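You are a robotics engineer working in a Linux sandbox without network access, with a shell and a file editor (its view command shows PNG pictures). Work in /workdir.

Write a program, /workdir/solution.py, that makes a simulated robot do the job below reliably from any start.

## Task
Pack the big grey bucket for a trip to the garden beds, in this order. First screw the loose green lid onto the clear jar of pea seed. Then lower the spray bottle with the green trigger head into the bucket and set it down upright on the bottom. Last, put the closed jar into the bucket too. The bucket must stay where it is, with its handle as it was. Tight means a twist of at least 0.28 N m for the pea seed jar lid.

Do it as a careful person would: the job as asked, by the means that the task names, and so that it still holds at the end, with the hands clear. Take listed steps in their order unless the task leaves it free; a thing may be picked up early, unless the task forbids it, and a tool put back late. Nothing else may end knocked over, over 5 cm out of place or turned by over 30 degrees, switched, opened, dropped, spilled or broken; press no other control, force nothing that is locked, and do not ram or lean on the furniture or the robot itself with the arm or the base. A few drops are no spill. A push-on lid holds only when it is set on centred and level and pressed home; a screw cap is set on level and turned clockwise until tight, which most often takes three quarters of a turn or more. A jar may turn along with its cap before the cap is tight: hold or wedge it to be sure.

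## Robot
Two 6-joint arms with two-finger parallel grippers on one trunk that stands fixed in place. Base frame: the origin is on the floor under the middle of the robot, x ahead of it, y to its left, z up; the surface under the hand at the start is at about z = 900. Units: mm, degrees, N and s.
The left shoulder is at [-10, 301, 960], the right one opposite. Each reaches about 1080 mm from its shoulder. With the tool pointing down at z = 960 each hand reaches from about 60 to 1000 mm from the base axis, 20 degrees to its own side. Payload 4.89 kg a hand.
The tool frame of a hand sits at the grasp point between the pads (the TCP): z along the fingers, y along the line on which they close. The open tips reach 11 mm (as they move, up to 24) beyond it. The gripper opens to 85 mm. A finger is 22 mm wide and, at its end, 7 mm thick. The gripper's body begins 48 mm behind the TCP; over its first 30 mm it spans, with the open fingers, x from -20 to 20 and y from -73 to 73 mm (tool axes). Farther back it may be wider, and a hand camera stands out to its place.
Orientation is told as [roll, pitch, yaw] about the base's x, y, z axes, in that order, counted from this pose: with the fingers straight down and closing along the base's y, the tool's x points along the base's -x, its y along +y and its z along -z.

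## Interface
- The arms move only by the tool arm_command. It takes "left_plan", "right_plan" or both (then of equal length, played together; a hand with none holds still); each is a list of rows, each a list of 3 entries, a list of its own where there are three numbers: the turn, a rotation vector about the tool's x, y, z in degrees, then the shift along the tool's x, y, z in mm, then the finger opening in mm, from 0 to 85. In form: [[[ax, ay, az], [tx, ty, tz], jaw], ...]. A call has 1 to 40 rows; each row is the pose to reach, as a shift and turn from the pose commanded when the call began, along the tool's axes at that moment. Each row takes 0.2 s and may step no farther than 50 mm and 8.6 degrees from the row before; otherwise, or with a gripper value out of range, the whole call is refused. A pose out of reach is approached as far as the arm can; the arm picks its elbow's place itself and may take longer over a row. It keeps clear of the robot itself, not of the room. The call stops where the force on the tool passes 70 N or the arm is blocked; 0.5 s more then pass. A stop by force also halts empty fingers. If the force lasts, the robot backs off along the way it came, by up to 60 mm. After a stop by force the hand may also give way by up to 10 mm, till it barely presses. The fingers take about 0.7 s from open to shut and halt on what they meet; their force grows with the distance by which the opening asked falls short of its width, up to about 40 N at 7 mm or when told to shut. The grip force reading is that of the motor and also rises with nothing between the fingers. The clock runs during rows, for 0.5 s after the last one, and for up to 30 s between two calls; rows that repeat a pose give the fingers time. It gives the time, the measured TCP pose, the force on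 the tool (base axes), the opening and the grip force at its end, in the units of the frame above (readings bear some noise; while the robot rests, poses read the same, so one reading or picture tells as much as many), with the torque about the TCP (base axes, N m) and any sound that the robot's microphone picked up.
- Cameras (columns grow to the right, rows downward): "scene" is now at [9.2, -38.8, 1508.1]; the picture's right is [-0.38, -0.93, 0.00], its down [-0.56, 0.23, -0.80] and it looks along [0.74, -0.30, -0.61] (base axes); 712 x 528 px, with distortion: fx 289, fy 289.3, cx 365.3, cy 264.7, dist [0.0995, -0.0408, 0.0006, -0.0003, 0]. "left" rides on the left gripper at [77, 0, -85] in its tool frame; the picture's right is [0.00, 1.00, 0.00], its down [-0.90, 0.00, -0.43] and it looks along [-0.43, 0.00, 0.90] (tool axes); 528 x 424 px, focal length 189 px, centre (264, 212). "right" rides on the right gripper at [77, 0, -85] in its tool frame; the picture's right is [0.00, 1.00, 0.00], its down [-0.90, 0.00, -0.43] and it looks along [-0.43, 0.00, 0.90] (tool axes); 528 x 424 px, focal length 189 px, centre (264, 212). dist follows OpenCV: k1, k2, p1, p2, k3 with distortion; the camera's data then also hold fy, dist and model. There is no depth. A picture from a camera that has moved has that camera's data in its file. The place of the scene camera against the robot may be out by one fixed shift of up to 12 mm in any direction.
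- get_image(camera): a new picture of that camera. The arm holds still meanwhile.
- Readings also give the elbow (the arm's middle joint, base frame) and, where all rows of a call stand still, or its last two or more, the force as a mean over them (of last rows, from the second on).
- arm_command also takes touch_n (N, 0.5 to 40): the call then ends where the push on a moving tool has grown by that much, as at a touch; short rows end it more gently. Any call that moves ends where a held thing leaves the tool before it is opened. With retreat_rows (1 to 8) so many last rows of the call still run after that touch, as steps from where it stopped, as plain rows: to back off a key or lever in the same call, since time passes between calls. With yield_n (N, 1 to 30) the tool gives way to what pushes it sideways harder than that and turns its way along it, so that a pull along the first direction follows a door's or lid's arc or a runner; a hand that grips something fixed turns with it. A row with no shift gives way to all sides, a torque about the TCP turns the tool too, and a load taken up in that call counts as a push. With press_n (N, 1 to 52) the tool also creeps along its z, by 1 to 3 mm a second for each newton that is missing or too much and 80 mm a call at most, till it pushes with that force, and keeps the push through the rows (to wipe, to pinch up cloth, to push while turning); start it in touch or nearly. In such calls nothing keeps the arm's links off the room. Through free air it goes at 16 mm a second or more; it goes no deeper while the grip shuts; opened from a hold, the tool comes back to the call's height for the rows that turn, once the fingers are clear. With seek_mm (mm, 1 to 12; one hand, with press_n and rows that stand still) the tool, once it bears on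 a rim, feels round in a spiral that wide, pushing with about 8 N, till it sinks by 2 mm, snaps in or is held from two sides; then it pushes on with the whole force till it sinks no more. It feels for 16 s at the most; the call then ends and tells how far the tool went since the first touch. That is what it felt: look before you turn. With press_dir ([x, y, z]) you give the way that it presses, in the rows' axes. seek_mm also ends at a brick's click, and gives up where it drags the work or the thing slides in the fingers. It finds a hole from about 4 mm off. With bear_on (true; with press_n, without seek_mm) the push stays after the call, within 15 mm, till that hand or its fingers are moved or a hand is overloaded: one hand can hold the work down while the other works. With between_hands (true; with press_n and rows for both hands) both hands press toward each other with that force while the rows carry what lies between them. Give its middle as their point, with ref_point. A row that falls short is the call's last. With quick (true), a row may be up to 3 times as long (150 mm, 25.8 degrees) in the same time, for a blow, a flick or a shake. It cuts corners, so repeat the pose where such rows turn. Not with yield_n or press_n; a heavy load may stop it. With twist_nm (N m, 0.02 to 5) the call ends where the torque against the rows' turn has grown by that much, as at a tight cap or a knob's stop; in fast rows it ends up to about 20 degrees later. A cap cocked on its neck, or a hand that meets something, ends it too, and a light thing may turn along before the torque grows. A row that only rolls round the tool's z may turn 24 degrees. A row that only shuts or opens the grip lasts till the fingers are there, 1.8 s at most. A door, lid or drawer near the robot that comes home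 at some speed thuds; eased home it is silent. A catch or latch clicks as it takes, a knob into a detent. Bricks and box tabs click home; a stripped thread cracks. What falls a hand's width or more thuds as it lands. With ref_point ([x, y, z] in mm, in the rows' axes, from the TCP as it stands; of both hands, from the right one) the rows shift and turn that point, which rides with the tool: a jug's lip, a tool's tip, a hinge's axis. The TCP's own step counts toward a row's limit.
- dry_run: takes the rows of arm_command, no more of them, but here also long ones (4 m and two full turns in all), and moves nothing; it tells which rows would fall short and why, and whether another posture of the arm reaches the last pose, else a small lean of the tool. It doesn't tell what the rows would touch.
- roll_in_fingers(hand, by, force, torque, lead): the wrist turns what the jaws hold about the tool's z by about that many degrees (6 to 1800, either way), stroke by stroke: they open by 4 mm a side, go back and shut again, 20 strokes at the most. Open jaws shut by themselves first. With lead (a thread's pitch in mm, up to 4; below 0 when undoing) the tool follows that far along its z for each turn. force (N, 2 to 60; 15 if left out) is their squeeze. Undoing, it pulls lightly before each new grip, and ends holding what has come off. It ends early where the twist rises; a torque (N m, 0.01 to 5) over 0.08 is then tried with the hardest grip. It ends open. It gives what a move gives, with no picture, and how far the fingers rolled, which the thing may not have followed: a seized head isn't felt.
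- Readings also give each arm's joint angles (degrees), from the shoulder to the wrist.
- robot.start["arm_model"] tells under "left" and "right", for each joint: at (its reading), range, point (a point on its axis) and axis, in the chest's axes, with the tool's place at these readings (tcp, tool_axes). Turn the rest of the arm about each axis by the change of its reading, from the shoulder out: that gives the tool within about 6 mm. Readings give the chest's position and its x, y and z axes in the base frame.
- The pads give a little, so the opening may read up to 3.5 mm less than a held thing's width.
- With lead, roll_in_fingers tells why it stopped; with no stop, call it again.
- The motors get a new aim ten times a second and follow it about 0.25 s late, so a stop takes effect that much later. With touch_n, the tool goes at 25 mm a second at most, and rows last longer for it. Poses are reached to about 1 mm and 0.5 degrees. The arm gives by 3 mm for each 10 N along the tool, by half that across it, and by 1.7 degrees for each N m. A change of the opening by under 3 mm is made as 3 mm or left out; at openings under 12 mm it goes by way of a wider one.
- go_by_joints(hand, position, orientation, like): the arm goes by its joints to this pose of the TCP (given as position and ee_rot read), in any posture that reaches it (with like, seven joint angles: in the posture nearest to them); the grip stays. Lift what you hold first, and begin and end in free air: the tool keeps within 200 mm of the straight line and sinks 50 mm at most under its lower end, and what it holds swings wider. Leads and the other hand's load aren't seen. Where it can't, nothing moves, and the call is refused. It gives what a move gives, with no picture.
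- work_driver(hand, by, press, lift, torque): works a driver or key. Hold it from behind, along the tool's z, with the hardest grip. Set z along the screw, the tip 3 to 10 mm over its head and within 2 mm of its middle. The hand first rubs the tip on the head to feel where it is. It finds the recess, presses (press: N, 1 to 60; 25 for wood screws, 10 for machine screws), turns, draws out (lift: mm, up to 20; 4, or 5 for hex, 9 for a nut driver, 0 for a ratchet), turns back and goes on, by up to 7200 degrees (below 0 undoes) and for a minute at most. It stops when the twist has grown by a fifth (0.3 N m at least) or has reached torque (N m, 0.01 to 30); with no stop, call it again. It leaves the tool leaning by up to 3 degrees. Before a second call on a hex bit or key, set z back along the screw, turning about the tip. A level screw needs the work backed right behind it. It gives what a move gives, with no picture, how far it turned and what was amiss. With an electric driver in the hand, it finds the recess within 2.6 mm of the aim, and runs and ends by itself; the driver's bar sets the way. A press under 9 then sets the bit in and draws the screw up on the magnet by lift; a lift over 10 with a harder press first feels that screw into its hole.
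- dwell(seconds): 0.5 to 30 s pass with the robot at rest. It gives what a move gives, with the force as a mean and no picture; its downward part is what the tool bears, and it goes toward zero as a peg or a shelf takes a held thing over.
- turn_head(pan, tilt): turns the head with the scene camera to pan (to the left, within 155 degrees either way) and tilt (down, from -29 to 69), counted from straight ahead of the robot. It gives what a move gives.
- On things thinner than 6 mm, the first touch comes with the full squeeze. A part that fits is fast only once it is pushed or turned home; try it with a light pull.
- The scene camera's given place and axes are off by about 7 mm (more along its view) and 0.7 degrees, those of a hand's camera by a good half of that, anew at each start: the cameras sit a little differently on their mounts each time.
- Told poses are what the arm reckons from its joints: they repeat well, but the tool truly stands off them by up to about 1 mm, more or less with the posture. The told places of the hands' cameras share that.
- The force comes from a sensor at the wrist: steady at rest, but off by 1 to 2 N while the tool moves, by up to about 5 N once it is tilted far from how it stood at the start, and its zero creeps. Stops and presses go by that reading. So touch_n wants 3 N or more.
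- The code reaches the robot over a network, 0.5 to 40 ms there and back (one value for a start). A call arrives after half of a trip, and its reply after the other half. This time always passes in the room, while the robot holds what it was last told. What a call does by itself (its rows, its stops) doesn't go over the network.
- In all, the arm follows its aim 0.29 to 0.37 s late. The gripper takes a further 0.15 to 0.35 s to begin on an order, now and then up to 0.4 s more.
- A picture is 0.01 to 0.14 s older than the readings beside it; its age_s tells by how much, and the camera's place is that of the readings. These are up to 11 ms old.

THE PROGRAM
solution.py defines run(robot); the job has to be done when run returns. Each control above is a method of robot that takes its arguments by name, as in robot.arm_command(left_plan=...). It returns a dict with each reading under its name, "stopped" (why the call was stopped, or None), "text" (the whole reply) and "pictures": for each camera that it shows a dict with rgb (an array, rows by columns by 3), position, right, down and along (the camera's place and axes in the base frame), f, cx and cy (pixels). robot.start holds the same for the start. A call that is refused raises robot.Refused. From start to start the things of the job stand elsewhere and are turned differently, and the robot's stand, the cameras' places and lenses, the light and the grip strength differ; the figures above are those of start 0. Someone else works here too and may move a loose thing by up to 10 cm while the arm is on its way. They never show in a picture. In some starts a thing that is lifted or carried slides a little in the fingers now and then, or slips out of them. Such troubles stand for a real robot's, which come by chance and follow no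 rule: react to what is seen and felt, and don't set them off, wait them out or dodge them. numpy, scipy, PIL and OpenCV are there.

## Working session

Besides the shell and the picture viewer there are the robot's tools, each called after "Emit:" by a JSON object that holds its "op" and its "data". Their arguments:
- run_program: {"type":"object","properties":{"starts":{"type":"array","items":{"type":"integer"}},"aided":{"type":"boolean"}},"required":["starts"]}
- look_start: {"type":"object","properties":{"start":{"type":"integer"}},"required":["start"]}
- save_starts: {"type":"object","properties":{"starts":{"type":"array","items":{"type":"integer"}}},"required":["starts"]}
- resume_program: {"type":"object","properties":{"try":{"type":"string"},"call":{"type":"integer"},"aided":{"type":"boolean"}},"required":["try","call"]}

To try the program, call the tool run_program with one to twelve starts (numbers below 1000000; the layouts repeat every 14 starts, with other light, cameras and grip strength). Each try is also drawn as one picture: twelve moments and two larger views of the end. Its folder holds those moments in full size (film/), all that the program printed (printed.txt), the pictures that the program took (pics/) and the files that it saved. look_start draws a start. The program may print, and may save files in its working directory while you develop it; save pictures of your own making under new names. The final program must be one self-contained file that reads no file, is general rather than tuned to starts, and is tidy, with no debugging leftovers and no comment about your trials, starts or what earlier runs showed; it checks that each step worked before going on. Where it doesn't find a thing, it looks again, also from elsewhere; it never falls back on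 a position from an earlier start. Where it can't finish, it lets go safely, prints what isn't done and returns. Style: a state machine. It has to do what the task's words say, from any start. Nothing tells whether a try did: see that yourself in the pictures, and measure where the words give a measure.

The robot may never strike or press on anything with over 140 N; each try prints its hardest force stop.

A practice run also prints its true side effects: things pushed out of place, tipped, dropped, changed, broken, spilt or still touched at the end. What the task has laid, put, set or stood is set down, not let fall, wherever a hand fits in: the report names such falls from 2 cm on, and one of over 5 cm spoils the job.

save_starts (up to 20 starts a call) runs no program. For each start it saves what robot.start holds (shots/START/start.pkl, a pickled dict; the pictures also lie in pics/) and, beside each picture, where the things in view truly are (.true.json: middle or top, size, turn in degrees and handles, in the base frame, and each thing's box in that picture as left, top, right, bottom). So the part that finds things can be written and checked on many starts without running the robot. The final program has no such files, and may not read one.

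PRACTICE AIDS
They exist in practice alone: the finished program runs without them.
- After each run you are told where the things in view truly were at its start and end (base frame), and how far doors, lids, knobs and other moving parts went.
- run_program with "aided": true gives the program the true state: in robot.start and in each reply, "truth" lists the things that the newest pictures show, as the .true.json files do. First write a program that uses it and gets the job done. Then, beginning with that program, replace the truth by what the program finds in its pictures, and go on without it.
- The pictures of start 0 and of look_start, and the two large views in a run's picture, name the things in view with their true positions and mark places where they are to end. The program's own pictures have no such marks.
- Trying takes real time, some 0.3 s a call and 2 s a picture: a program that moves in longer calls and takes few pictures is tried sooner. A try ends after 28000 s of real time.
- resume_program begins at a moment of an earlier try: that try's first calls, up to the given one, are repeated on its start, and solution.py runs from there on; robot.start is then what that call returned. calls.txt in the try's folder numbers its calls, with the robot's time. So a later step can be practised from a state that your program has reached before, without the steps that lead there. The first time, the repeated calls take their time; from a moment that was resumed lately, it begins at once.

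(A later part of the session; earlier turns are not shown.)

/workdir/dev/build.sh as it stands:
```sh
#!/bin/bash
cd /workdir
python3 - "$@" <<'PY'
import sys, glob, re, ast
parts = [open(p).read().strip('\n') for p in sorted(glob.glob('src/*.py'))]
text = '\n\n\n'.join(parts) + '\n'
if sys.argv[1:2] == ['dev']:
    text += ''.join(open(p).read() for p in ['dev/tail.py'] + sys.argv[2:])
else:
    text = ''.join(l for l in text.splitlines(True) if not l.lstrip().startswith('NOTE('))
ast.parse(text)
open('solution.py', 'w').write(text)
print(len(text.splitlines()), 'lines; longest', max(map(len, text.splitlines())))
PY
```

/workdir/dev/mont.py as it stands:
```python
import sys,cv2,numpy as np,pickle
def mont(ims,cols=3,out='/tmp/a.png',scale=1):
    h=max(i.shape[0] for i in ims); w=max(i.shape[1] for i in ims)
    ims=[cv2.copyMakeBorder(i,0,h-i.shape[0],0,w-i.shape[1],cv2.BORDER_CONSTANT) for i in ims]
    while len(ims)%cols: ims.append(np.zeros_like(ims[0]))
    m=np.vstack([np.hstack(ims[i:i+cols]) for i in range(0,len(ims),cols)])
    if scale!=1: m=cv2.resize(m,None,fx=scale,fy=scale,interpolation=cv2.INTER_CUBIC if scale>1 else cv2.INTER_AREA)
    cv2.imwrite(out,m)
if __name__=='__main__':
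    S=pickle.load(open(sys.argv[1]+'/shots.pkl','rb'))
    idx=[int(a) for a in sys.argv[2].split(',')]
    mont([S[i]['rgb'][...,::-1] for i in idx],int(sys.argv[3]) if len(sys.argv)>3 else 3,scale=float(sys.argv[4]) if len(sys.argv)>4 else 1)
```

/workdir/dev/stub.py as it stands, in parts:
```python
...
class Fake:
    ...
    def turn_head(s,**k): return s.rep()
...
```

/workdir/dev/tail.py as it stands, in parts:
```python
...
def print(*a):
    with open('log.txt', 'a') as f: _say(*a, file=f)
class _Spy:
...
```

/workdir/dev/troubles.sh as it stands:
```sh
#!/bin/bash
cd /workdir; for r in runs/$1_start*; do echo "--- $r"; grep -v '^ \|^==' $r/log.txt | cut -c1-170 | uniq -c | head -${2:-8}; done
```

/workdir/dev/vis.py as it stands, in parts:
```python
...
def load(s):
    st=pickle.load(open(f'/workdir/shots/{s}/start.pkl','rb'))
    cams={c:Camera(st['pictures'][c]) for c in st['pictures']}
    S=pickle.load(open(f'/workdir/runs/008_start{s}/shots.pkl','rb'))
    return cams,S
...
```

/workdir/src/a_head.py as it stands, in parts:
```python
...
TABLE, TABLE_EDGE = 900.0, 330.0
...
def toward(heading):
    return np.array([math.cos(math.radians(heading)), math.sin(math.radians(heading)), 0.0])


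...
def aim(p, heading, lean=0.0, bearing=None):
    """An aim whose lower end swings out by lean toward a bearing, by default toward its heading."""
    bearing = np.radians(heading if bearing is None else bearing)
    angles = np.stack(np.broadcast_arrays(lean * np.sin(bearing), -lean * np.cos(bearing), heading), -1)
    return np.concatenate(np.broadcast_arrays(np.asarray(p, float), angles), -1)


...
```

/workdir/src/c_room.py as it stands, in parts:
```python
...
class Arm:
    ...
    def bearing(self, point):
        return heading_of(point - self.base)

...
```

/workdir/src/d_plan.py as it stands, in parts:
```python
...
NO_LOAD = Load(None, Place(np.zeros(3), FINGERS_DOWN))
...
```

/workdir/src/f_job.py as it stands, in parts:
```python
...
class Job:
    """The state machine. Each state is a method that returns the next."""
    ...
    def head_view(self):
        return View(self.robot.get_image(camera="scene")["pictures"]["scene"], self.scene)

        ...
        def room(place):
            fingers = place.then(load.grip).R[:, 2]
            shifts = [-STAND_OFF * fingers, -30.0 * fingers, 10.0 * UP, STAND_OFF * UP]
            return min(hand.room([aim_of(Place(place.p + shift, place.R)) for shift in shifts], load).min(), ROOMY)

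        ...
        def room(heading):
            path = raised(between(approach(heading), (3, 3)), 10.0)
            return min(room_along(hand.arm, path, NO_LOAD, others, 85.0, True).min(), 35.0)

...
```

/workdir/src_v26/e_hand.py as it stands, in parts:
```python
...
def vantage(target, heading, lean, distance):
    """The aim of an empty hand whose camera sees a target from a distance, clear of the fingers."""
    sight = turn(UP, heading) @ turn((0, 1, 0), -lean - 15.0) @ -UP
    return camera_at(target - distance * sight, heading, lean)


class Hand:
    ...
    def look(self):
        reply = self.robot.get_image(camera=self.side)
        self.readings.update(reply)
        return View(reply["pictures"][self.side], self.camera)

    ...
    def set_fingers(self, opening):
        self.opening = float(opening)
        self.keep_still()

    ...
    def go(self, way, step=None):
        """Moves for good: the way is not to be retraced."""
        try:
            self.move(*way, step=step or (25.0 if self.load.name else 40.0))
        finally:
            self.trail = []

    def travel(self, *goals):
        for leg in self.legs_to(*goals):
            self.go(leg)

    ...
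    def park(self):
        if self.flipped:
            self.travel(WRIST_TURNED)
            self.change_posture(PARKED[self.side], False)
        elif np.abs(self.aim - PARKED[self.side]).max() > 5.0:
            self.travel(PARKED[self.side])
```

Emit:
{"op": "run_program", "data": {"starts": [130,131,132,133,134,135,136,137,138,139,140,141], "aided": true}}

```text
start 130: the program ran to its end; ended at 324 s after 139 calls; force stops 0; side effects: none; picture: runs/028_start130/film.png
truly, at the start (base frame, mm): pea seed jar middle [400.0, -33.0, 951.0], turned -38.0 degrees; plant mister middle [760.0, -568.0, 1012.0], turned -74.0 degrees; bucket middle [779.0, -114.0, 1032.0], turned 166.0 degrees
truly, at the end (base frame, mm): pea seed jar middle [747.0, -157.0, 955.0], turned 129.0 degrees; plant mister middle [786.0, -69.0, 1016.0], turned -153.0 degrees; bucket middle [779.0, -114.0, 1032.0], turned 166.0 degrees
truly, parts that move: plant mister trigger turns from 0 (shut) to 20 (open) degrees: -0 at the start, -0 to -0 on the way, -0 at the end; bucket handle turns from 93 (shut) to -93 (open) degrees: 93 at the start, 93 to 93 on the way, 93 at the end; wand valve turns from 0 (shut) to 90 (open) degrees: -0 at the start, -0 to -0 on the way, -0 at the end

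start 131: the program ran to its end; ended at 356 s after 146 calls; force stops 0; side effects: none; picture: runs/028_start131/film.png
truly, at the start (base frame, mm): pea seed jar middle [557.0, 127.0, 951.0], turned -76.0 degrees; plant mister middle [517.0, -338.0, 1012.0], turned -111.0 degrees; bucket middle [774.0, 2.0, 1032.0], turned 0.0 degrees; plant mister trigger middle [528.0, -308.0, 1078.0], turned to -0.0 degrees (shut 0.0, open 20.0)
truly, at the end (base frame, mm): pea seed jar middle [756.0, -48.0, 955.0], turned 130.0 degrees; plant mister middle [770.0, 48.0, 1016.0], turned -135.0 degrees; bucket middle [774.0, 2.0, 1032.0], turned 0.0 degrees
truly, parts that move: plant mister trigger turns from 0 (shut) to 20 (open) degrees: -0 at the start, -0 to -0 on the way, -0 at the end; bucket handle turns from 93 (shut) to -93 (open) degrees: 93 at the start, 93 to 93 on the way, 93 at the end

start 132: the program ran to its end; ended at 318 s after 139 calls; force stops 0; side effects: none; picture: runs/028_start132/film.png
truly, at the start (base frame, mm): pea seed jar middle [488.0, 49.0, 951.0], turned 6.0 degrees; plant mister middle [502.0, -278.0, 1012.0], turned 50.0 degrees; bucket middle [763.0, 18.0, 1032.0], turned 38.0 degrees; plant mister trigger middle [482.0, -302.0, 1078.0], turned to -0.0 degrees (shut 0.0, open 20.0)
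truly, at the end (base frame, mm): pea seed jar middle [725.0, 50.0, 955.0], turned 114.0 degrees; plant mister middle [783.0, -28.0, 1016.0], turned 165.0 degrees; bucket middle [763.0, 18.0, 1032.0], turned 38.0 degrees
truly, parts that move: plant mister trigger turns from 0 (shut) to 20 (open) degrees: -0 at the start, -0 to -0 on the way, -0 at the end; bucket handle turns from 93 (shut) to -93 (open) degrees: 93 at the start, 93 to 93 on the way, 93 at the end

start 133: the program ran to its end; ended at 436 s after 188 calls; force stops 0; side effects: none; picture: runs/028_start133/film.png
truly, at the start (base frame, mm): pea seed jar middle [540.0, -66.0, 951.0], turned 50.0 degrees; plant mister middle [737.0, -463.0, 1012.0], turned -23.0 degrees; bucket middle [782.0, -72.0, 1032.0], turned -94.0 degrees; bucket handle middle [650.0, -62.0, 1138.0], turned to 93.0 degrees (shut 93.0, open -93.0)
truly, at the end (base frame, mm): pea seed jar middle [728.0, -69.0, 955.0], turned -74.0 degrees; plant mister middle [821.0, -95.0, 1016.0], turned -151.0 degrees; bucket middle [782.0, -72.0, 1032.0], turned -94.0 degrees
truly, parts that move: bucket handle turns from 93 (shut) to -93 (open) degrees: 93 at the start, 93 to 93 on the way, 93 at the end; plant mister trigger turns from 0 (shut) to 20 (open) degrees: -0 at the start, -0 to -0 on the way, -0 at the end

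start 134: the program ran to its end; ended at 334 s after 138 calls; force stops 0; side effects: none; picture: runs/028_start134/film.png
truly, at the start (base frame, mm): pea seed jar middle [388.0, -61.0, 951.0], turned 116.0 degrees; plant mister middle [659.0, -403.0, 1012.0], turned -132.0 degrees; bucket middle [841.0, -50.0, 1032.0], turned -90.0 degrees; bucket handle middle [708.0, -50.0, 1138.0], turned to 93.0 degrees (shut 93.0, open -93.0)
truly, at the end (base frame, mm): pea seed jar middle [814.0, -98.0, 955.0], turned -69.0 degrees; plant mister middle [844.0, -4.0, 1016.0], turned -146.0 degrees; bucket middle [841.0, -50.0, 1032.0], turned -90.0 degrees
truly, parts that move: bucket handle turns from 93 (shut) to -93 (open) degrees: 93 at the start, 93 to 93 on the way, 93 at the end; plant mister trigger turns from 0 (shut) to 20 (open) degrees: -0 at the start, -0 to -0 on the way, -0 at the end

start 135: the program ran to its end; ended at 336 s after 140 calls; force stops 0; side effects: none; picture: runs/028_start135/film.png
truly, at the start (base frame, mm): pea seed jar middle [522.0, -118.0, 951.0], turned 119.0 degrees; plant mister middle [866.0, -534.0, 1012.0], turned 122.0 degrees; bucket middle [774.0, -88.0, 1032.0], turned 91.0 degrees
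truly, at the end (base frame, mm): pea seed jar middle [746.0, -47.0, 955.0], turned -137.0 degrees; plant mister middle [780.0, -139.0, 1016.0], turned 146.0 degrees; bucket middle [774.0, -88.0, 1032.0], turned 91.0 degrees
truly, parts that move: bucket handle turns from 93 (shut) to -93 (open) degrees: 93 at the start, 93 to 93 on the way, 93 at the end; plant mister trigger turns from 0 (shut) to 20 (open) degrees: -0 at the start, -0 to -0 on the way, -0 at the end; wand valve turns from 0 (shut) to 90 (open) degrees: -0 at the start, -0 to -0 on the way, -0 at the end

start 136: the program ran to its end; ended at 340 s after 142 calls; force stops 0; side effects: none; picture: runs/028_start136/film.png
truly, at the start (base frame, mm): pea seed jar middle [452.0, -11.0, 951.0], turned 100.0 degrees; plant mister middle [514.0, -344.0, 1012.0], turned -146.0 degrees; bucket middle [739.0, 56.0, 1032.0], turned -83.0 degrees; plant mister trigger middle [540.0, -327.0, 1078.0], turned to -0.0 degrees (shut 0.0, open 20.0); bucket handle middle [607.0, 40.0, 1138.0], turned to 93.0 degrees (shut 93.0, open -93.0)
truly, at the end (base frame, mm): pea seed jar middle [689.0, 42.0, 955.0], turned -3.0 degrees; plant mister middle [787.0, 43.0, 1016.0], turned -139.0 degrees; bucket middle [739.0, 56.0, 1032.0], turned -83.0 degrees
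truly, parts that move: plant mister trigger turns from 0 (shut) to 20 (open) degrees: -0 at the start, -0 to -0 on the way, -0 at the end; bucket handle turns from 93 (shut) to -93 (open) degrees: 93 at the start, 93 to 93 on the way, 93 at the end

start 137: the program ran to its end; ended at 764 s after 400 calls; force stops 0; side effects: none; picture: runs/028_start137/film.png
truly, at the start (base frame, mm): pea seed jar middle [434.0, -73.0, 951.0], turned 4.0 degrees; plant mister middle [771.0, -430.0, 1012.0], turned -101.0 degrees; bucket middle [679.0, -87.0, 1032.0], turned 63.0 degrees
truly, at the end (base frame, mm): pea seed jar middle [386.0, 13.0, 934.0], turned 29.0 degrees; plant mister middle [724.0, -95.0, 1016.0], turned -138.0 degrees; bucket middle [679.0, -87.0, 1032.0], turned 63.0 degrees
truly, parts that move: bucket handle turns from 93 (shut) to -93 (open) degrees: 93 at the start, 93 to 93 on the way, 93 at the end; plant mister trigger turns from 0 (shut) to 20 (open) degrees: -0 at the start, -0 to -0 on the way, -0 at the end

start 138: the program ran to its end; ended at 778 s after 398 calls; force stops 0; side effects: none; picture: runs/028_start138/film.png
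truly, at the start (base frame, mm): pea seed jar middle [551.0, -90.0, 951.0], turned -134.0 degrees; plant mister middle [621.0, -497.0, 1012.0], turned -1.0 degrees; bucket middle [808.0, -42.0, 1032.0], turned 21.0 degrees
truly, at the end (base frame, mm): pea seed jar middle [494.0, -15.0, 934.0], turned -143.0 degrees; plant mister middle [853.0, -57.0, 1016.0], turned -146.0 degrees; bucket middle [808.0, -42.0, 1032.0], turned 21.0 degrees
truly, parts that move: plant mister trigger turns from 0 (shut) to 20 (open) degrees: -0 at the start, -0 to -0 on the way, -0 at the end; bucket handle turns from 93 (shut) to -93 (open) degrees: 93 at the start, 93 to 93 on the way, 93 at the end

start 139: the program ran to its end; ended at 336 s after 137 calls; force stops 0; side effects: none; picture: runs/028_start139/film.png
truly, at the start (base frame, mm): pea seed jar middle [484.0, 15.0, 951.0], turned 112.0 degrees; plant mister middle [604.0, -396.0, 1012.0], turned -129.0 degrees; bucket middle [778.0, 45.0, 1032.0], turned 173.0 degrees
truly, at the end (base frame, mm): pea seed jar middle [756.0, -7.0, 955.0], turned -60.0 degrees; plant mister middle [771.0, 90.0, 1016.0], turned -137.0 degrees; bucket middle [778.0, 45.0, 1032.0], turned 173.0 degrees
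truly, parts that move: plant mister trigger turns from 0 (shut) to 20 (open) degrees: -0 at the start, -0 to -0 on the way, -0 at the end; bucket handle turns from 93 (shut) to -93 (open) degrees: 93 at the start, 93 to 93 on the way, 93 at the end

start 140: the program ran to its end; ended at 322 s after 137 calls; force stops 0; side effects: none; picture: runs/028_start140/film.png
truly, at the start (base frame, mm): pea seed jar middle [421.0, -9.0, 951.0], turned -154.0 degrees; plant mister middle [838.0, -470.0, 1012.0], turned -44.0 degrees; bucket middle [801.0, -117.0, 1032.0], turned -8.0 degrees
truly, at the end (base frame, mm): pea seed jar middle [813.0, -70.0, 955.0], turned -108.0 degrees; plant mister middle [751.0, -135.0, 1016.0], turned -30.0 degrees; bucket middle [801.0, -117.0, 1032.0], turned -8.0 degrees
truly, parts that move: bucket handle turns from 93 (shut) to -93 (open) degrees: 93 at the start, 93 to 93 on the way, 93 at the end; plant mister trigger turns from 0 (shut) to 20 (open) degrees: -0 at the start, -0 to -0 on the way, -0 at the end

start 141: the program ran to its end; ended at 329 s after 138 calls; force stops 0; side effects: none; picture: runs/028_start141/film.png
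truly, at the start (base frame, mm): pea seed jar middle [413.0, -43.0, 951.0], turned -114.0 degrees; plant mister middle [567.0, -329.0, 1012.0], turned 77.0 degrees; bucket middle [834.0, 75.0, 1032.0], turned -1.0 degrees; plant mister trigger middle [560.0, -360.0, 1078.0], turned to -0.0 degrees (shut 0.0, open 20.0)
truly, at the end (base frame, mm): pea seed jar middle [789.0, 53.0, 955.0], turned 169.0 degrees; plant mister middle [886.0, 89.0, 1016.0], turned -143.0 degrees; bucket middle [834.0, 75.0, 1032.0], turned -1.0 degrees
truly, parts that move: plant mister trigger turns from 0 (shut) to 20 (open) degrees: -0 at the start, -0 to -0 on the way, -0 at the end; bucket handle turns from 93 (shut) to -93 (open) degrees: 93 at the start, 93 to 93 on the way, 93 at the end
```

```bash
cd /workdir && dev/troubles.sh 028 5; for s in 137 138; do echo; awk '/== pack_jar/{f=1} f' runs/028_start$s/log.txt | cut -c1-230 | head -32; done
```

```text
--- runs/028_start130
      1 Done: the lid is tight, and the bottle and the jar stand in the bucket.
--- runs/028_start131
      1 Done: the lid is tight, and the bottle and the jar stand in the bucket.
--- runs/028_start132
      1 Done: the lid is tight, and the bottle and the jar stand in the bucket.
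--- runs/028_start133
      1 seat_lid: the left arm was stopped: stopped in row 6 (left hand): the held thing left the tool; the commanded pose is now the measured one
      1 Done: the lid is tight, and the bottle and the jar stand in the bucket.
--- runs/028_start134
      1 Done: the lid is tight, and the bottle and the jar stand in the bucket.
--- runs/028_start135
      1 Done: the lid is tight, and the bottle and the jar stand in the bucket.
--- runs/028_start136
      1 Done: the lid is tight, and the bottle and the jar stand in the bucket.
--- runs/028_start137
      1 seat_lid: the left arm was stopped: stopped in row 7 (left hand): the held thing left the tool; the commanded pose is now the measured one
      1 pack_bottle: the bottle slid in the fingers as it was lifted
      1 pack_jar: the right arm was stopped: stopped in row 8 (right hand): the held thing left the tool; the commanded pose is now the measured one
      8 survey: not found: jar
      1 Not done: packing the jar, the last check
--- runs/028_start138
      1 pack_jar: the right arm was stopped: stopped in row 9 (right hand): the held thing left the tool; the commanded pose is now the measured one
     10 survey: not found: jar
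      1 Not done: packing the jar, the last check
--- runs/028_start139
      1 Done: the lid is tight, and the bottle and the jar stand in the bucket.
--- runs/028_start140
      1 Done: the lid is tight, and the bottle and the jar stand in the bucket.
--- runs/028_start141
      1 Done: the lid is tight, and the bottle and the jar stand in the bucket.

== pack_jar #201 t=432.4
   plan right 13.95 [ 619.7 -102.7 1191.3    0.3   -0.5  213.6]
   [57] jar [432.8 -70.2   0. ] sup 0.91 err [-0.2 -0.2  0. ]
   [58] jar [432.9 -70.2  43.2] sup 0.89 err [-0.1 -0.2  0. ]
   grip 56.60 [-0.3 -0.4  0.4] [ 0. -0.  0.]
   [59] in hand jar gap 56.6 F 34.6 [-0.1 -0.2 -2.1] believed [433.  -69.3 925.1   0.2   0.1  43.2] seen [431.8 -71.3 925.4   0.2   0.1  43.2] sup 0.72 true [433. -70. 925.   6.   0.]
   #212 arm_command ['heard: thud', 'stopped in row 8 (right hand): the held thing left the tool; the commanded pose is now the measured ']
pack_jar: the right arm was stopped: stopped in row 8 (right hand): the held thing left the tool; the commanded pose is now the measured one
== recover #212 t=451.9
== survey #216 t=460.3
   [60] jar NOT FOUND true [386.  13. 886.  29.  90.]
   [61] jar NOT FOUND true [386.  13. 886.  29.  90.]
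   [62] jar NOT FOUND true [386.  13. 886.  29.  90.]
   [63] jar NOT FOUND true [386.  13. 886.  29.  90.]
   [64] jar NOT FOUND true [386.  13. 886.  29.  90.]
   [65] jar NOT FOUND true [386.  13. 886.  29.  90.]
   [66] jar NOT FOUND true [386.  13. 886.  29.  90.]
   [67] jar NOT FOUND true [386.  13. 886.  29.  90.]
   [68] jar NOT FOUND true [386.  13. 886.  29.  90.]
survey: not found: jar
== recover #236 t=490.3
== survey #239 t=498.3
   [69] jar NOT FOUND true [386.  13. 886.  29.  90.]
   [70] jar NOT FOUND true [386.  13. 886.  29.  90.]
   [71] jar NOT FOUND true [386.  13. 886.  29.  90.]
   [72] jar NOT FOUND true [386.  13. 886.  29.  90.]
   [73] jar NOT FOUND true [386.  13. 886.  29.  90.]
   [74] jar NOT FOUND true [386.  13. 886.  29.  90.]
   [75] jar NOT FOUND true [386.  13. 886.  29.  90.]
   [76] jar NOT FOUND true [386.  13. 886.  29.  90.]
   [77] jar NOT FOUND true [386.  13. 886.  29.  90.]
survey: not found: jar

== pack_jar #111 t=250.3
   plan right 14.42 [ 740.   -86.3 1199.7    6.6  -12.9  210.3]
   [34] jar [550.3 -90.7   0. ] sup 0.90 err [-0.7  0.3  0. ]
   [35] jar [549.9 -91.5  33.9] sup 0.92 err [-1.1 -0.5  0. ]
   grip 56.80 [ 0.7  0.5 -0.3] [-0.   0.1  0. ]
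   [36] in hand jar gap 56.8 F 25.1 [ 0.9  0.5 -2.1] believed [550.3 -91.8 924.9   0.1  -0.   33.9] seen [550.5 -92.5 925.2   0.1  -0.   33.9] sup 0.78 true [ 551.  -91.  925. -135.    0.]
   #124 arm_command ['heard: thud', 'stopped in row 9 (right hand): the held thing left the tool; the commanded pose is now the measured ']
pack_jar: the right arm was stopped: stopped in row 9 (right hand): the held thing left the tool; the commanded pose is now the measured one
== recover #124 t=277.9
== survey #128 t=286.2
   [37] jar NOT FOUND true [ 494.  -15.  897. -143.   90.]
   [38] jar NOT FOUND true [ 494.  -15.  897. -143.   90.]
   [39] jar NOT FOUND true [ 494.  -15.  897. -143.   90.]
   [40] jar NOT FOUND true [ 494.  -15.  897. -143.   90.]
   [41] jar NOT FOUND true [ 494.  -15.  897. -143.   90.]
   [42] jar NOT FOUND true [ 494.  -15.  897. -143.   90.]
   [43] jar NOT FOUND true [ 494.  -15.  897. -143.   90.]
   [44] jar NOT FOUND true [ 494.  -15.  897. -143.   90.]
   [45] jar NOT FOUND true [ 494.  -15.  897. -143.   90.]
survey: not found: jar
== recover #150 t=321.7
== survey #155 t=335.0
   [46] jar NOT FOUND true [ 494.  -15.  897. -143.   90.]
   [47] jar NOT FOUND true [ 494.  -15.  897. -143.   90.]
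   [48] jar NOT FOUND true [ 494.  -15.  897. -143.   90.]
   [49] jar NOT FOUND true [ 494.  -15.  897. -143.   90.]
   [50] jar NOT FOUND true [ 494.  -15.  897. -143.   90.]
   [51] jar NOT FOUND true [ 494.  -15.  897. -143.   90.]
   [52] jar NOT FOUND true [ 494.  -15.  897. -143.   90.]
   [53] jar NOT FOUND true [ 494.  -15.  897. -143.   90.]
   [54] jar NOT FOUND true [ 494.  -15.  897. -143.   90.]
survey: not found: jar
```

View /workdir/runs/028_start137/film.png

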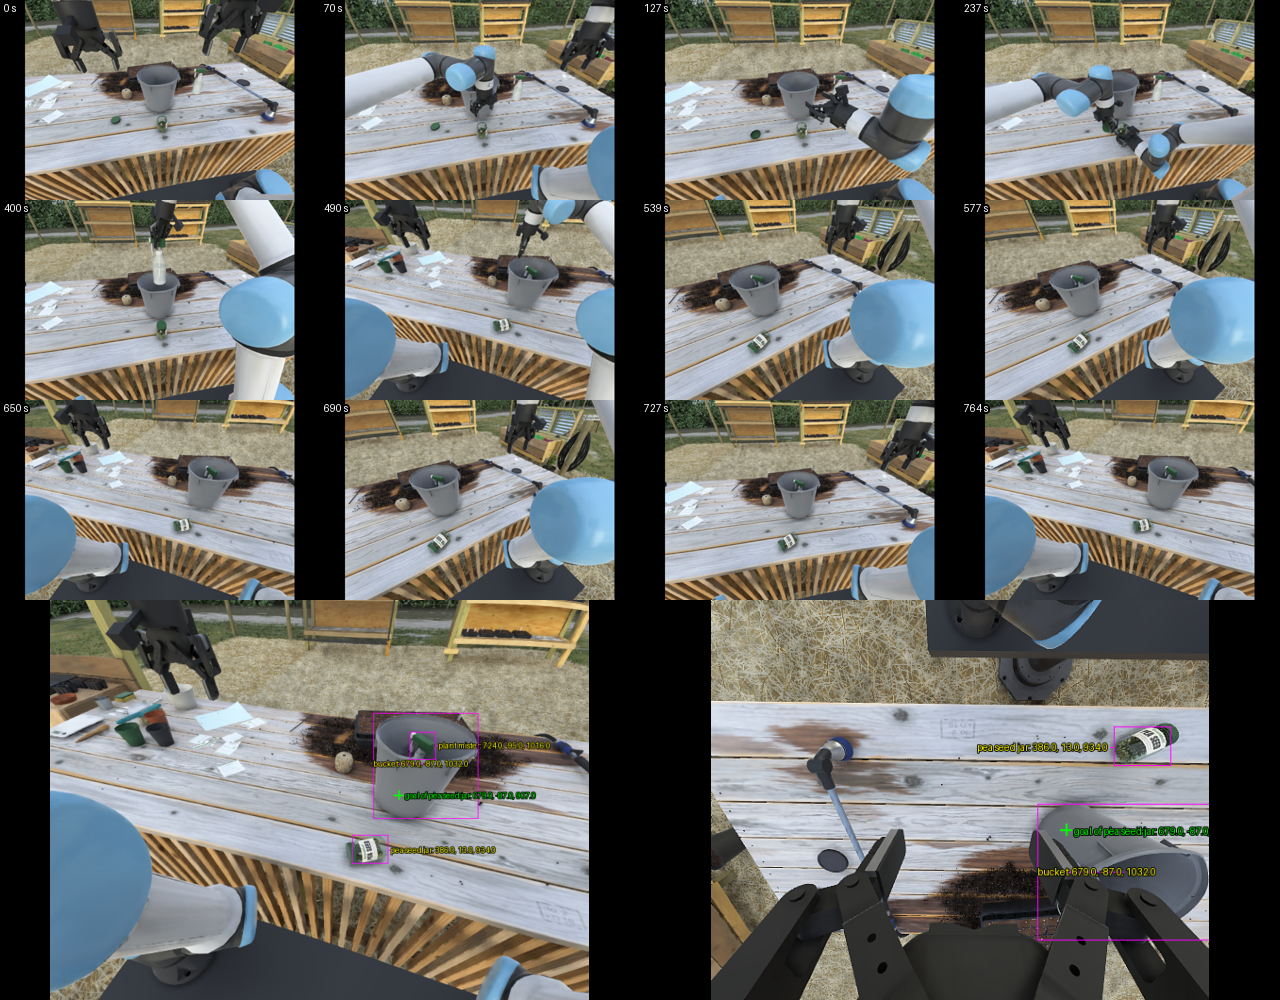

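```bash
cd /workdir; for r in runs/0{19,20,21,22,23,24,25,26,27,28}_start*; do [ -f $r/log.txt ] && grep -H "^pack_.*\(left the tool\|slipped\)" $r/log.txt | cut -c1-110; done; ls runs | cut -d_ -f1 | uniq -c | tail -14; cat dev/lib.py
```

```text
runs/020_start69/log.txt:pack_bottle: the right arm was stopped: stopped in row 6 (right hand): the held thing
runs/020_start69/log.txt:pack_jar: the right arm was stopped: stopped in row 5 (right hand): the held thing le
runs/021_start78/log.txt:pack_bottle: the right arm was stopped: stopped in row 6 (right hand): the held thing
runs/024_start100/log.txt:pack_bottle: the right arm was stopped: stopped in row 6 (right hand): the held thin
runs/024_start94/log.txt:pack_jar: the right arm was stopped: stopped in row 6 (right hand): the held thing le
runs/024_start97/log.txt:pack_jar: the right arm was stopped: stopped in row 5 (right hand): the held thing le
runs/025_start107/log.txt:pack_bottle: the right arm was stopped: stopped in row 7 (right hand): the held thin
runs/025_start112/log.txt:pack_jar: the right arm was stopped: stopped in row 6 (right hand): the held thing l
runs/026_start119/log.txt:pack_bottle: the right arm was stopped: stopped in row 7 (right hand): the held thin
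runs/028_start137/log.txt:pack_jar: the right arm was stopped: stopped in row 8 (right hand): the held thing l
runs/028_start138/log.txt:pack_jar: the right arm was stopped: stopped in row 9 (right hand): the held thing l
     12 015
      1 016
     12 017
      1 018
      1 019
     12 020
      3 021
      6 022
     12 023
     12 024
     12 025
     12 026
      4 027
     12 028
import sys,pickle,json,time,glob; sys.path.insert(0,'/workdir/dev')
from mont import mont
for _f in sorted(glob.glob('/workdir/src/*.py')): exec(compile(open(_f).read(),_f,'exec'))
np.set_printoptions(suppress=True,linewidth=200,precision=1)
def start_of(s): return pickle.load(open(f'/workdir/shots/{s}/start.pkl','rb'))
def layout(s):
    T={}
    for f in glob.glob(f'/workdir/shots/{s}/pics/*.true.json'):
        for t in json.load(open(f))['things']:
            if t.get('yaw') is not None: T[t['name']]=t
    b=T['plant mister']; h=b['yaw']+180; c=np.array(b['centre'][:2])-10*toward(h)[:2]
    return dict(jar=standing(*T['pea seed jar']['centre'][:2]),bucket=standing(*T['bucket']['centre'][:2]),bottle=standing(*c,TABLE,wrap(h)))
def viewof(p):
    c=Camera.__new__(Camera); c.offset=p['offset']; c.white=p['white']; return View(p,c)
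def toolof(p):
    r=p['readings']; h=p['cam']
    return Place(np.array(r[h+'_position']),Rotation.from_euler('xyz',r[h+'_ee_rot'],degrees=True).as_matrix()@FINGERS_DOWN)
def shots(run): return pickle.load(open(f'/workdir/runs/{run}/shots.pkl','rb'))
def true_bottle(t):
    h=t['yaw']+180; c=np.array(t['centre'])-10*toward(h); return standing(c[0],c[1],t['foot_top_z'][0],h)
def crop(v,shape,place,edges=None,size=260,half=None,gain=200):
    o=v.outline(shape,place); c=(o.pixels.min(0)+o.pixels.max(0))/2; half=half or max(20,np.ptp(o.pixels,axis=0).max()*0.75); k=size/(2*half)
    M=np.array([[k,0,size/2-k*c[0]],[0,k,size/2-k*c[1]]])
    im=cv2.warpAffine((np.clip(v.rgb[...,::-1]*gain,0,255)).astype(np.uint8),M,(size,size),flags=cv2.INTER_CUBIC)
    for q in o.pixels: cv2.circle(im,tuple(np.round(M@[*q,1]).astype(int)),0,(255,0,255),-1)
    if edges is not None:
        for q in edges.pixels: cv2.circle(im,tuple(np.round(M@[*q,1]).astype(int)),0,(0,255,255),-1)
    return im
```

```bash
cd /workdir && python3 - <<'EOF'
import pickle, numpy as np, cv2
tiles=[]
for s,idx,c in ((137,range(60,69),(386,13,934)),(138,range(37,46),(494,-15,934))):
    shots=pickle.load(open(f'runs/028_start{s}/shots.pkl','rb'))
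    row=[]
    for i in idx:
        p=shots[i]; d=np.array(c)-p['position']
        x,y,z=(d@np.array(p[k]) for k in('right','down','along'))
        u,v=int(p['cx']+p['f']*x/z),int(p['cy']+p['f']*y/z)
        im=cv2.copyMakeBorder(p['rgb'],300,300,300,300,cv2.BORDER_CONSTANT)
        u=np.clip(u,-200,700);v=np.clip(v,-200,600)
        row.append(cv2.resize(im[v+260:v+340,u+260:u+340],(280,280),interpolation=cv2.INTER_CUBIC))
    print(shots[idx[0]]['truth'].get('jar'))
    tiles+= [np.hstack(row[:5]), np.hstack(row[5:]+[row[0]*0])]
cv2.imwrite('/tmp/lying.png',np.vstack(tiles)[...,::-1])
EOF
```

```text
{'name': 'pea seed jar', 'centre': [386.0, 13.0, 934.0], 'size': [68.0, 68.0, 103.0], 'yaw': 29.0, 'tilt': 90, 'foot_top_z': [886.0, 982.0]}
{'name': 'pea seed jar', 'centre': [494.0, -15.0, 934.0], 'size': [68.0, 68.0, 103.0], 'yaw': -143.0, 'tilt': 90, 'foot_top_z': [897.0, 971.0]}
```

View /tmp/lying.png

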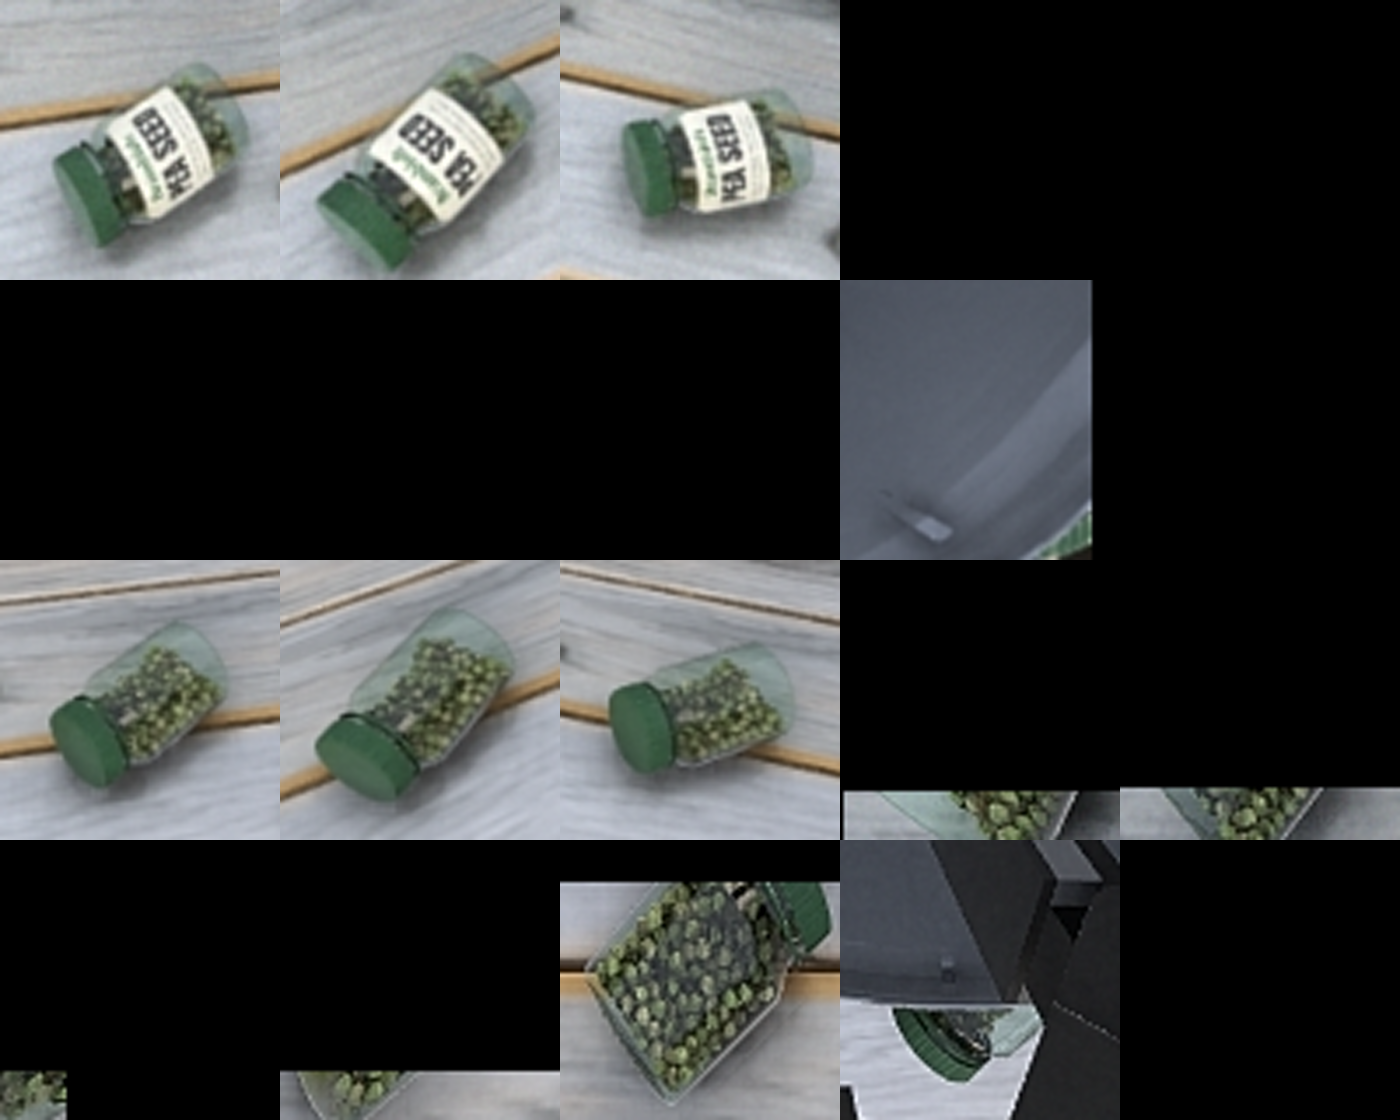

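```bash
cd /workdir && cat > dev/fault_topple_look.py <<'EOF'

_rng = np.random.default_rng()
_init = Job.__init__
def init(self, robot):
    _init(self, robot); self.closed = True
Job.__init__ = init
_ttake = _Spy._take
def _take2(s, rep):
    _ttake(s, rep)
    for t in rep.get('truth') or []:
        if isinstance(t, dict) and t['name'] == 'plant mister trigger': s.truth['trigger'] = t; s.fresh.add('trigger')
_Spy._take = _take2
def stow(self, hand, plan):
    spot = aim((600 + _rng.uniform(-40, 40), -380 + _rng.uniform(-40, 40), TABLE + 60), hand.aim[5])
    hand.travel(spot)
    for k in range(20):
        ang = _rng.uniform(0, 360)
        tilted = aim(spot[:3] + 60 * toward(ang), spot[5], 30.0, ang)
        if hand.room([tilted])[0] > 5: break
    hand.go([tilted]); print('INJECTED topple', ang)
    hand.set_fingers(85); hand.load = NO_LOAD
    self.robot.dwell(seconds=3)
    del self.things['bottle']
    hand.go([hand.aim + (0, 0, 150, 0, 0, 0)]); hand.park()
    self.head_view(); print(_S.truth['bottle'], _S.truth.get('trigger'))
    for pan, tilt in ((-30, 42), (15, 45)):
        self.robot.turn_head(pan=pan, tilt=tilt); self.head_view()
    c = np.array(_S.truth['bottle']['centre'], float)
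    for turned, lean, d in ((0, 0, 260), (60, 15, 220), (-60, 15, 220), (120, 30, 200), (-120, 30, 200)):
        try:
            hand.travel(vantage(c, hand.arm.bearing(c) + turned, lean, d)); hand.look()
            print(_S.truth['bottle'], _S.truth.get('trigger'))
        except Trouble as t: print(t)
    raise SystemExit
Job.stow = stow
def run(robot):
    global _S
    _S = _Spy(robot); job = _S.job = Job(_S)
    try: job.run()
    except SystemExit: pass
    pickle.dump(_S.shots, open('shots.pkl', 'wb'))
EOF
dev/build.sh dev dev/fault_topple_look.py
```

```text
1555 lines; longest 226
```

Emit:
{"op": "run_program", "data": {"starts": [142,143,144,145,146,147], "aided": true}}

```text
start 142: the program ran to its end; ended at 116 s after 52 calls; force stops 0; side effects: none; picture: runs/029_start142/film.png
truly, at the start (base frame, mm): pea seed jar middle [637.0, 13.0, 951.0], turned -99.0 degrees; plant mister middle [617.0, -273.0, 1012.0], turned 100.0 degrees; bucket middle [850.0, -191.0, 1032.0], turned -90.0 degrees; plant mister trigger middle [622.0, -304.0, 1078.0], turned to -0.0 degrees (shut 0.0, open 20.0); bucket handle middle [717.0, -191.0, 1138.0], turned to 93.0 degrees (shut 93.0, open -93.0)
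truly, at the end (base frame, mm): pea seed jar middle [637.0, 13.0, 951.0], turned -99.0 degrees; plant mister middle [682.0, -352.0, 947.0], turned -118.0 degrees; bucket middle [850.0, -191.0, 1032.0], turned -90.0 degrees; plant mister trigger middle [741.0, -381.0, 978.0], turned to -0.0 degrees (shut 0.0, open 20.0); bucket handle middle [717.0, -191.0, 1138.0], turned to 93.0 degrees (shut 93.0, open -93.0)
truly, parts that move: plant mister trigger turns from 0 (shut) to 20 (open) degrees: -0 at the start, -0 to -0 on the way, -0 at the end; bucket handle turns from 93 (shut) to -93 (open) degrees: 93 at the start, 93 to 93 on the way, 93 at the end

start 143: the program ran to its end; ended at 126 s after 55 calls; force stops 0; side effects: mister is still touched; picture: runs/029_start143/film.png
truly, at the start (base frame, mm): pea seed jar middle [530.0, -154.0, 951.0], turned -130.0 degrees; plant mister middle [683.0, -319.0, 1012.0], turned -76.0 degrees; bucket middle [768.0, -79.0, 1032.0], turned 14.0 degrees
truly, at the end (base frame, mm): pea seed jar middle [530.0, -154.0, 951.0], turned -130.0 degrees; plant mister middle [658.0, -443.0, 1019.0], turned -96.0 degrees; bucket middle [768.0, -79.0, 1032.0], turned 14.0 degrees; plant mister trigger middle [679.0, -422.0, 1086.0], turned to -0.0 degrees (shut 0.0, open 20.0); bucket handle middle [801.0, -208.0, 1138.0], turned to 93.0 degrees (shut 93.0, open -93.0)
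truly, parts that move: plant mister trigger turns from 0 (shut) to 20 (open) degrees: -0 at the start, -0 to -0 on the way, -0 at the end; bucket handle turns from 93 (shut) to -93 (open) degrees: 93 at the start, 93 to 93 on the way, 93 at the end

start 144: the program ran to its end; ended at 128 s after 54 calls; force stops 0; side effects: mister is still touched; picture: runs/029_start144/film.png
truly, at the start (base frame, mm): pea seed jar middle [400.0, -33.0, 951.0], turned -38.0 degrees; plant mister middle [760.0, -568.0, 1012.0], turned -74.0 degrees; bucket middle [779.0, -114.0, 1032.0], turned 166.0 degrees
truly, at the end (base frame, mm): pea seed jar middle [400.0, -33.0, 951.0], turned -38.0 degrees; plant mister middle [637.0, -401.0, 1019.0], turned -66.0 degrees; bucket middle [779.0, -114.0, 1032.0], turned 166.0 degrees; plant mister trigger middle [647.0, -373.0, 1085.0], turned to -0.0 degrees (shut 0.0, open 20.0)
truly, parts that move: plant mister trigger turns from 0 (shut) to 20 (open) degrees: -0 at the start, -0 to -0 on the way, -0 at the end; bucket handle turns from 93 (shut) to -93 (open) degrees: 93 at the start, 93 to 93 on the way, 93 at the end; wand valve turns from 0 (shut) to 90 (open) degrees: -0 at the start, -0 to -0 on the way, -0 at the end

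start 145: the program ran to its end; ended at 118 s after 53 calls; force stops 0; side effects: none; picture: runs/029_start145/film.png
truly, at the start (base frame, mm): pea seed jar middle [557.0, 127.0, 951.0], turned -76.0 degrees; plant mister middle [517.0, -338.0, 1012.0], turned -111.0 degrees; bucket middle [774.0, 2.0, 1032.0], turned 0.0 degrees; plant mister trigger middle [528.0, -308.0, 1078.0], turned to -0.0 degrees (shut 0.0, open 20.0)
truly, at the end (base frame, mm): pea seed jar middle [557.0, 127.0, 951.0], turned -76.0 degrees; plant mister middle [670.0, -297.0, 1012.0], turned -77.0 degrees; bucket middle [774.0, 2.0, 1032.0], turned 0.0 degrees; plant mister trigger middle [662.0, -266.0, 1078.0], turned to -0.0 degrees (shut 0.0, open 20.0); bucket handle middle [773.0, -131.0, 1138.0], turned to 93.0 degrees (shut 93.0, open -93.0)
truly, parts that move: plant mister trigger turns from 0 (shut) to 20 (open) degrees: -0 at the start, -0 to -0 on the way, -0 at the end; bucket handle turns from 93 (shut) to -93 (open) degrees: 93 at the start, 93 to 93 on the way, 93 at the end

start 146: the program ran to its end; ended at 185 s after 82 calls; force stops 0; side effects: mister is still touched; picture: runs/029_start146/film.png
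truly, at the start (base frame, mm): pea seed jar middle [488.0, 49.0, 951.0], turned 6.0 degrees; plant mister middle [502.0, -278.0, 1012.0], turned 50.0 degrees; bucket middle [763.0, 18.0, 1032.0], turned 38.0 degrees; plant mister trigger middle [482.0, -302.0, 1078.0], turned to -0.0 degrees (shut 0.0, open 20.0)
truly, at the end (base frame, mm): pea seed jar middle [488.0, 49.0, 951.0], turned 6.0 degrees; plant mister middle [695.0, -397.0, 1016.0], turned -1.0 degrees; bucket middle [763.0, 18.0, 1032.0], turned 38.0 degrees; plant mister trigger middle [661.0, -406.0, 1080.0], turned to -0.0 degrees (shut 0.0, open 20.0); bucket handle middle [845.0, -86.0, 1138.0], turned to 93.0 degrees (shut 93.0, open -93.0); watering wand middle [863.0, -739.0, 958.0], turned -90.0 degrees
truly, parts that move: plant mister trigger turns from 0 (shut) to 20 (open) degrees: -0 at the start, -0 to -0 on the way, -0 at the end; bucket handle turns from 93 (shut) to -93 (open) degrees: 93 at the start, 93 to 93 on the way, 93 at the end

start 147: the program ran to its end; ended at 319 s after 146 calls; force stops 0; side effects: mister is still touched; picture: runs/029_start147/film.png
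truly, at the start (base frame, mm): pea seed jar middle [540.0, -66.0, 951.0], turned 50.0 degrees; plant mister middle [737.0, -463.0, 1012.0], turned -23.0 degrees; bucket middle [782.0, -72.0, 1032.0], turned -94.0 degrees; bucket handle middle [650.0, -63.0, 1138.0], turned to 93.0 degrees (shut 93.0, open -93.0)
truly, at the end (base frame, mm): pea seed jar middle [540.0, -66.0, 951.0], turned 50.0 degrees; plant mister middle [662.0, -372.0, 1018.0], turned -30.0 degrees; bucket middle [782.0, -72.0, 1032.0], turned -94.0 degrees; plant mister trigger middle [645.0, -347.0, 1084.0], turned to -0.0 degrees (shut 0.0, open 20.0); bucket handle middle [650.0, -63.0, 1138.0], turned to 93.0 degrees (shut 93.0, open -93.0); watering wand middle [913.0, -739.0, 958.0], turned -90.0 degrees
truly, parts that move: bucket handle turns from 93 (shut) to -93 (open) degrees: 93 at the start, 93 to 93 on the way, 93 at the end; plant mister trigger turns from 0 (shut) to 20 (open) degrees: -0 at the start, -0 to -0 on the way, -0 at the end
```

```bash
cd /workdir && for s in 142 143 146 147; do echo "-- $s"; awk '/INJECTED/{f=1} f' runs/029_start$s/log.txt | cut -c1-330 | head -6; done; python3 - <<'EOF'
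import pickle, numpy as np, cv2
shots=pickle.load(open(f'runs/029_start142/shots.pkl','rb'))[-8:]
row=[]
for p in shots:
    d=np.array((682,-352,947))-p['position']
    x,y,z=(d@np.array(p[k]) for k in('right','down','along'))
    u,v=int(p['cx']+p['f']*x/z),int(p['cy']+p['f']*y/z)
    im=cv2.copyMakeBorder(p['rgb'],300,300,300,300,cv2.BORDER_CONSTANT)
    h=int(170*p['f']/z)
    row.append(cv2.resize(im[v+300-h:v+300+h,u+300-h:u+300+h],(350,350),interpolation=cv2.INTER_CUBIC))
cv2.imwrite('/tmp/lying.png',np.vstack([np.hstack(row[:4]),np.hstack(row[4:])])[...,::-1])
EOF
```

```text
-- 142
INJECTED topple 244.70920379417288
{'name': 'plant mister', 'centre': [581.0, -427.0, 1012.0], 'size': [94.0, 74.0, 225.0], 'yaw': 98.0, 'tilt': 0, 'foot_top_z': [900.0, 1125.0]} {'name': 'plant mister trigger', 'centre': [586.0, -458.0, 1078.0], 'handles': [[586.0, -461.0, 1074.0]], 'moves': 'turns', 'axis': [0.99, 0.14, 0.0], 'pivot': [585.0, -456.0, 1103.0], '
{'name': 'plant mister', 'centre': [581.0, -427.0, 1012.0], 'size': [94.0, 74.0, 225.0], 'yaw': 98.0, 'tilt': 0, 'foot_top_z': [900.0, 1125.0]} {'name': 'plant mister trigger', 'centre': [586.0, -458.0, 1078.0], 'handles': [[586.0, -461.0, 1074.0]], 'moves': 'turns', 'axis': [0.99, 0.14, 0.0], 'pivot': [585.0, -456.0, 1103.0], '
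{'name': 'plant mister', 'centre': [581.0, -427.0, 1012.0], 'size': [94.0, 74.0, 225.0], 'yaw': 98.0, 'tilt': 0, 'foot_top_z': [900.0, 1125.0]} {'name': 'plant mister trigger', 'centre': [586.0, -458.0, 1078.0], 'handles': [[586.0, -461.0, 1074.0]], 'moves': 'turns', 'axis': [0.99, 0.14, 0.0], 'pivot': [585.0, -456.0, 1103.0], '
{'name': 'plant mister', 'centre': [581.0, -427.0, 1012.0], 'size': [94.0, 74.0, 225.0], 'yaw': 98.0, 'tilt': 0, 'foot_top_z': [900.0, 1125.0]} {'name': 'plant mister trigger', 'centre': [586.0, -458.0, 1078.0], 'handles': [[586.0, -461.0, 1074.0]], 'moves': 'turns', 'axis': [0.99, 0.14, 0.0], 'pivot': [585.0, -456.0, 1103.0], '
{'name': 'plant mister', 'centre': [571.0, -435.0, 1014.0], 'size': [94.0, 74.0, 225.0], 'yaw': -175.0, 'tilt': 3, 'foot_top_z': [898.0, 1129.0]} {'name': 'plant mister trigger', 'centre': [605.0, -431.0, 1078.0], 'handles': [[609.0, -431.0, 1074.0]], 'moves': 'turns', 'axis': [-0.08, 1.0, -0.02], 'pivot': [605.0, -430.0, 1102.0
-- 143
INJECTED topple 263.50906442914874
{'name': 'plant mister', 'centre': [605.0, -457.0, 1012.0], 'size': [94.0, 74.0, 225.0], 'yaw': -92.0, 'tilt': 0, 'foot_top_z': [900.0, 1125.0]} {'name': 'plant mister trigger', 'centre': [605.0, -425.0, 1078.0], 'handles': [[605.0, -422.0, 1074.0]], 'moves': 'turns', 'axis': [-1.0, 0.03, 0.0], 'pivot': [605.0, -427.0, 1103.0], 
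{'name': 'plant mister', 'centre': [605.0, -457.0, 1012.0], 'size': [94.0, 74.0, 225.0], 'yaw': -92.0, 'tilt': 0, 'foot_top_z': [900.0, 1125.0]} {'name': 'plant mister trigger', 'centre': [605.0, -425.0, 1078.0], 'handles': [[605.0, -422.0, 1074.0]], 'moves': 'turns', 'axis': [-1.0, 0.03, 0.0], 'pivot': [605.0, -427.0, 1103.0], 
{'name': 'plant mister', 'centre': [605.0, -457.0, 1012.0], 'size': [94.0, 74.0, 225.0], 'yaw': -92.0, 'tilt': 0, 'foot_top_z': [900.0, 1125.0]} {'name': 'plant mister trigger', 'centre': [605.0, -425.0, 1078.0], 'handles': [[605.0, -422.0, 1074.0]], 'moves': 'turns', 'axis': [-1.0, 0.03, 0.0], 'pivot': [605.0, -427.0, 1103.0], 
{'name': 'plant mister', 'centre': [605.0, -457.0, 1012.0], 'size': [94.0, 74.0, 225.0], 'yaw': -92.0, 'tilt': 0, 'foot_top_z': [900.0, 1125.0]} {'name': 'plant mister trigger', 'centre': [605.0, -425.0, 1078.0], 'handles': [[605.0, -422.0, 1074.0]], 'moves': 'turns', 'axis': [-1.0, 0.03, 0.0], 'pivot': [605.0, -427.0, 1103.0], 
the right arm was stopped: it fell short of its path
-- 146
INJECTED topple 156.62280957621005
   #34 arm_command ['right hand out of reach, approached as far as the arm can: row 2 (row 2: joint 3 at its end (1 is at']
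pack_bottle: the right arm was stopped: it fell short of its path
== recover #34 t=78.0
== survey #37 t=86.4
   [11] bottle [ 543.8 -358.1 -125.5] sup 0.98 err [-3.8 -3.4 -1.5]
-- 147
INJECTED topple 281.3346109179371
{'name': 'plant mister', 'centre': [631.0, -402.0, 1012.0], 'size': [94.0, 74.0, 225.0], 'yaw': -16.0, 'tilt': 0, 'foot_top_z': [900.0, 1125.0]} {'name': 'plant mister trigger', 'centre': [601.0, -393.0, 1078.0], 'handles': [[598.0, -392.0, 1074.0]], 'moves': 'turns', 'axis': [-0.27, -0.96, 0.0], 'pivot': [602.0, -394.0, 1103.0]
{'name': 'plant mister', 'centre': [631.0, -402.0, 1012.0], 'size': [94.0, 74.0, 225.0], 'yaw': -16.0, 'tilt': 0, 'foot_top_z': [900.0, 1125.0]} {'name': 'plant mister trigger', 'centre': [601.0, -393.0, 1078.0], 'handles': [[598.0, -392.0, 1074.0]], 'moves': 'turns', 'axis': [-0.27, -0.96, 0.0], 'pivot': [602.0, -394.0, 1103.0]
{'name': 'plant mister', 'centre': [631.0, -402.0, 1012.0], 'size': [94.0, 74.0, 225.0], 'yaw': -16.0, 'tilt': 0, 'foot_top_z': [900.0, 1125.0]} {'name': 'plant mister trigger', 'centre': [601.0, -393.0, 1078.0], 'handles': [[598.0, -392.0, 1074.0]], 'moves': 'turns', 'axis': [-0.27, -0.96, 0.0], 'pivot': [602.0, -394.0, 1103.0]
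{'name': 'plant mister', 'centre': [631.0, -402.0, 1012.0], 'size': [94.0, 74.0, 225.0], 'yaw': -16.0, 'tilt': 0, 'foot_top_z': [900.0, 1125.0]} {'name': 'plant mister trigger', 'centre': [601.0, -393.0, 1078.0], 'handles': [[598.0, -392.0, 1074.0]], 'moves': 'turns', 'axis': [-0.27, -0.96, 0.0], 'pivot': [602.0, -394.0, 1103.0]
the right arm was stopped: it fell short of its path
```

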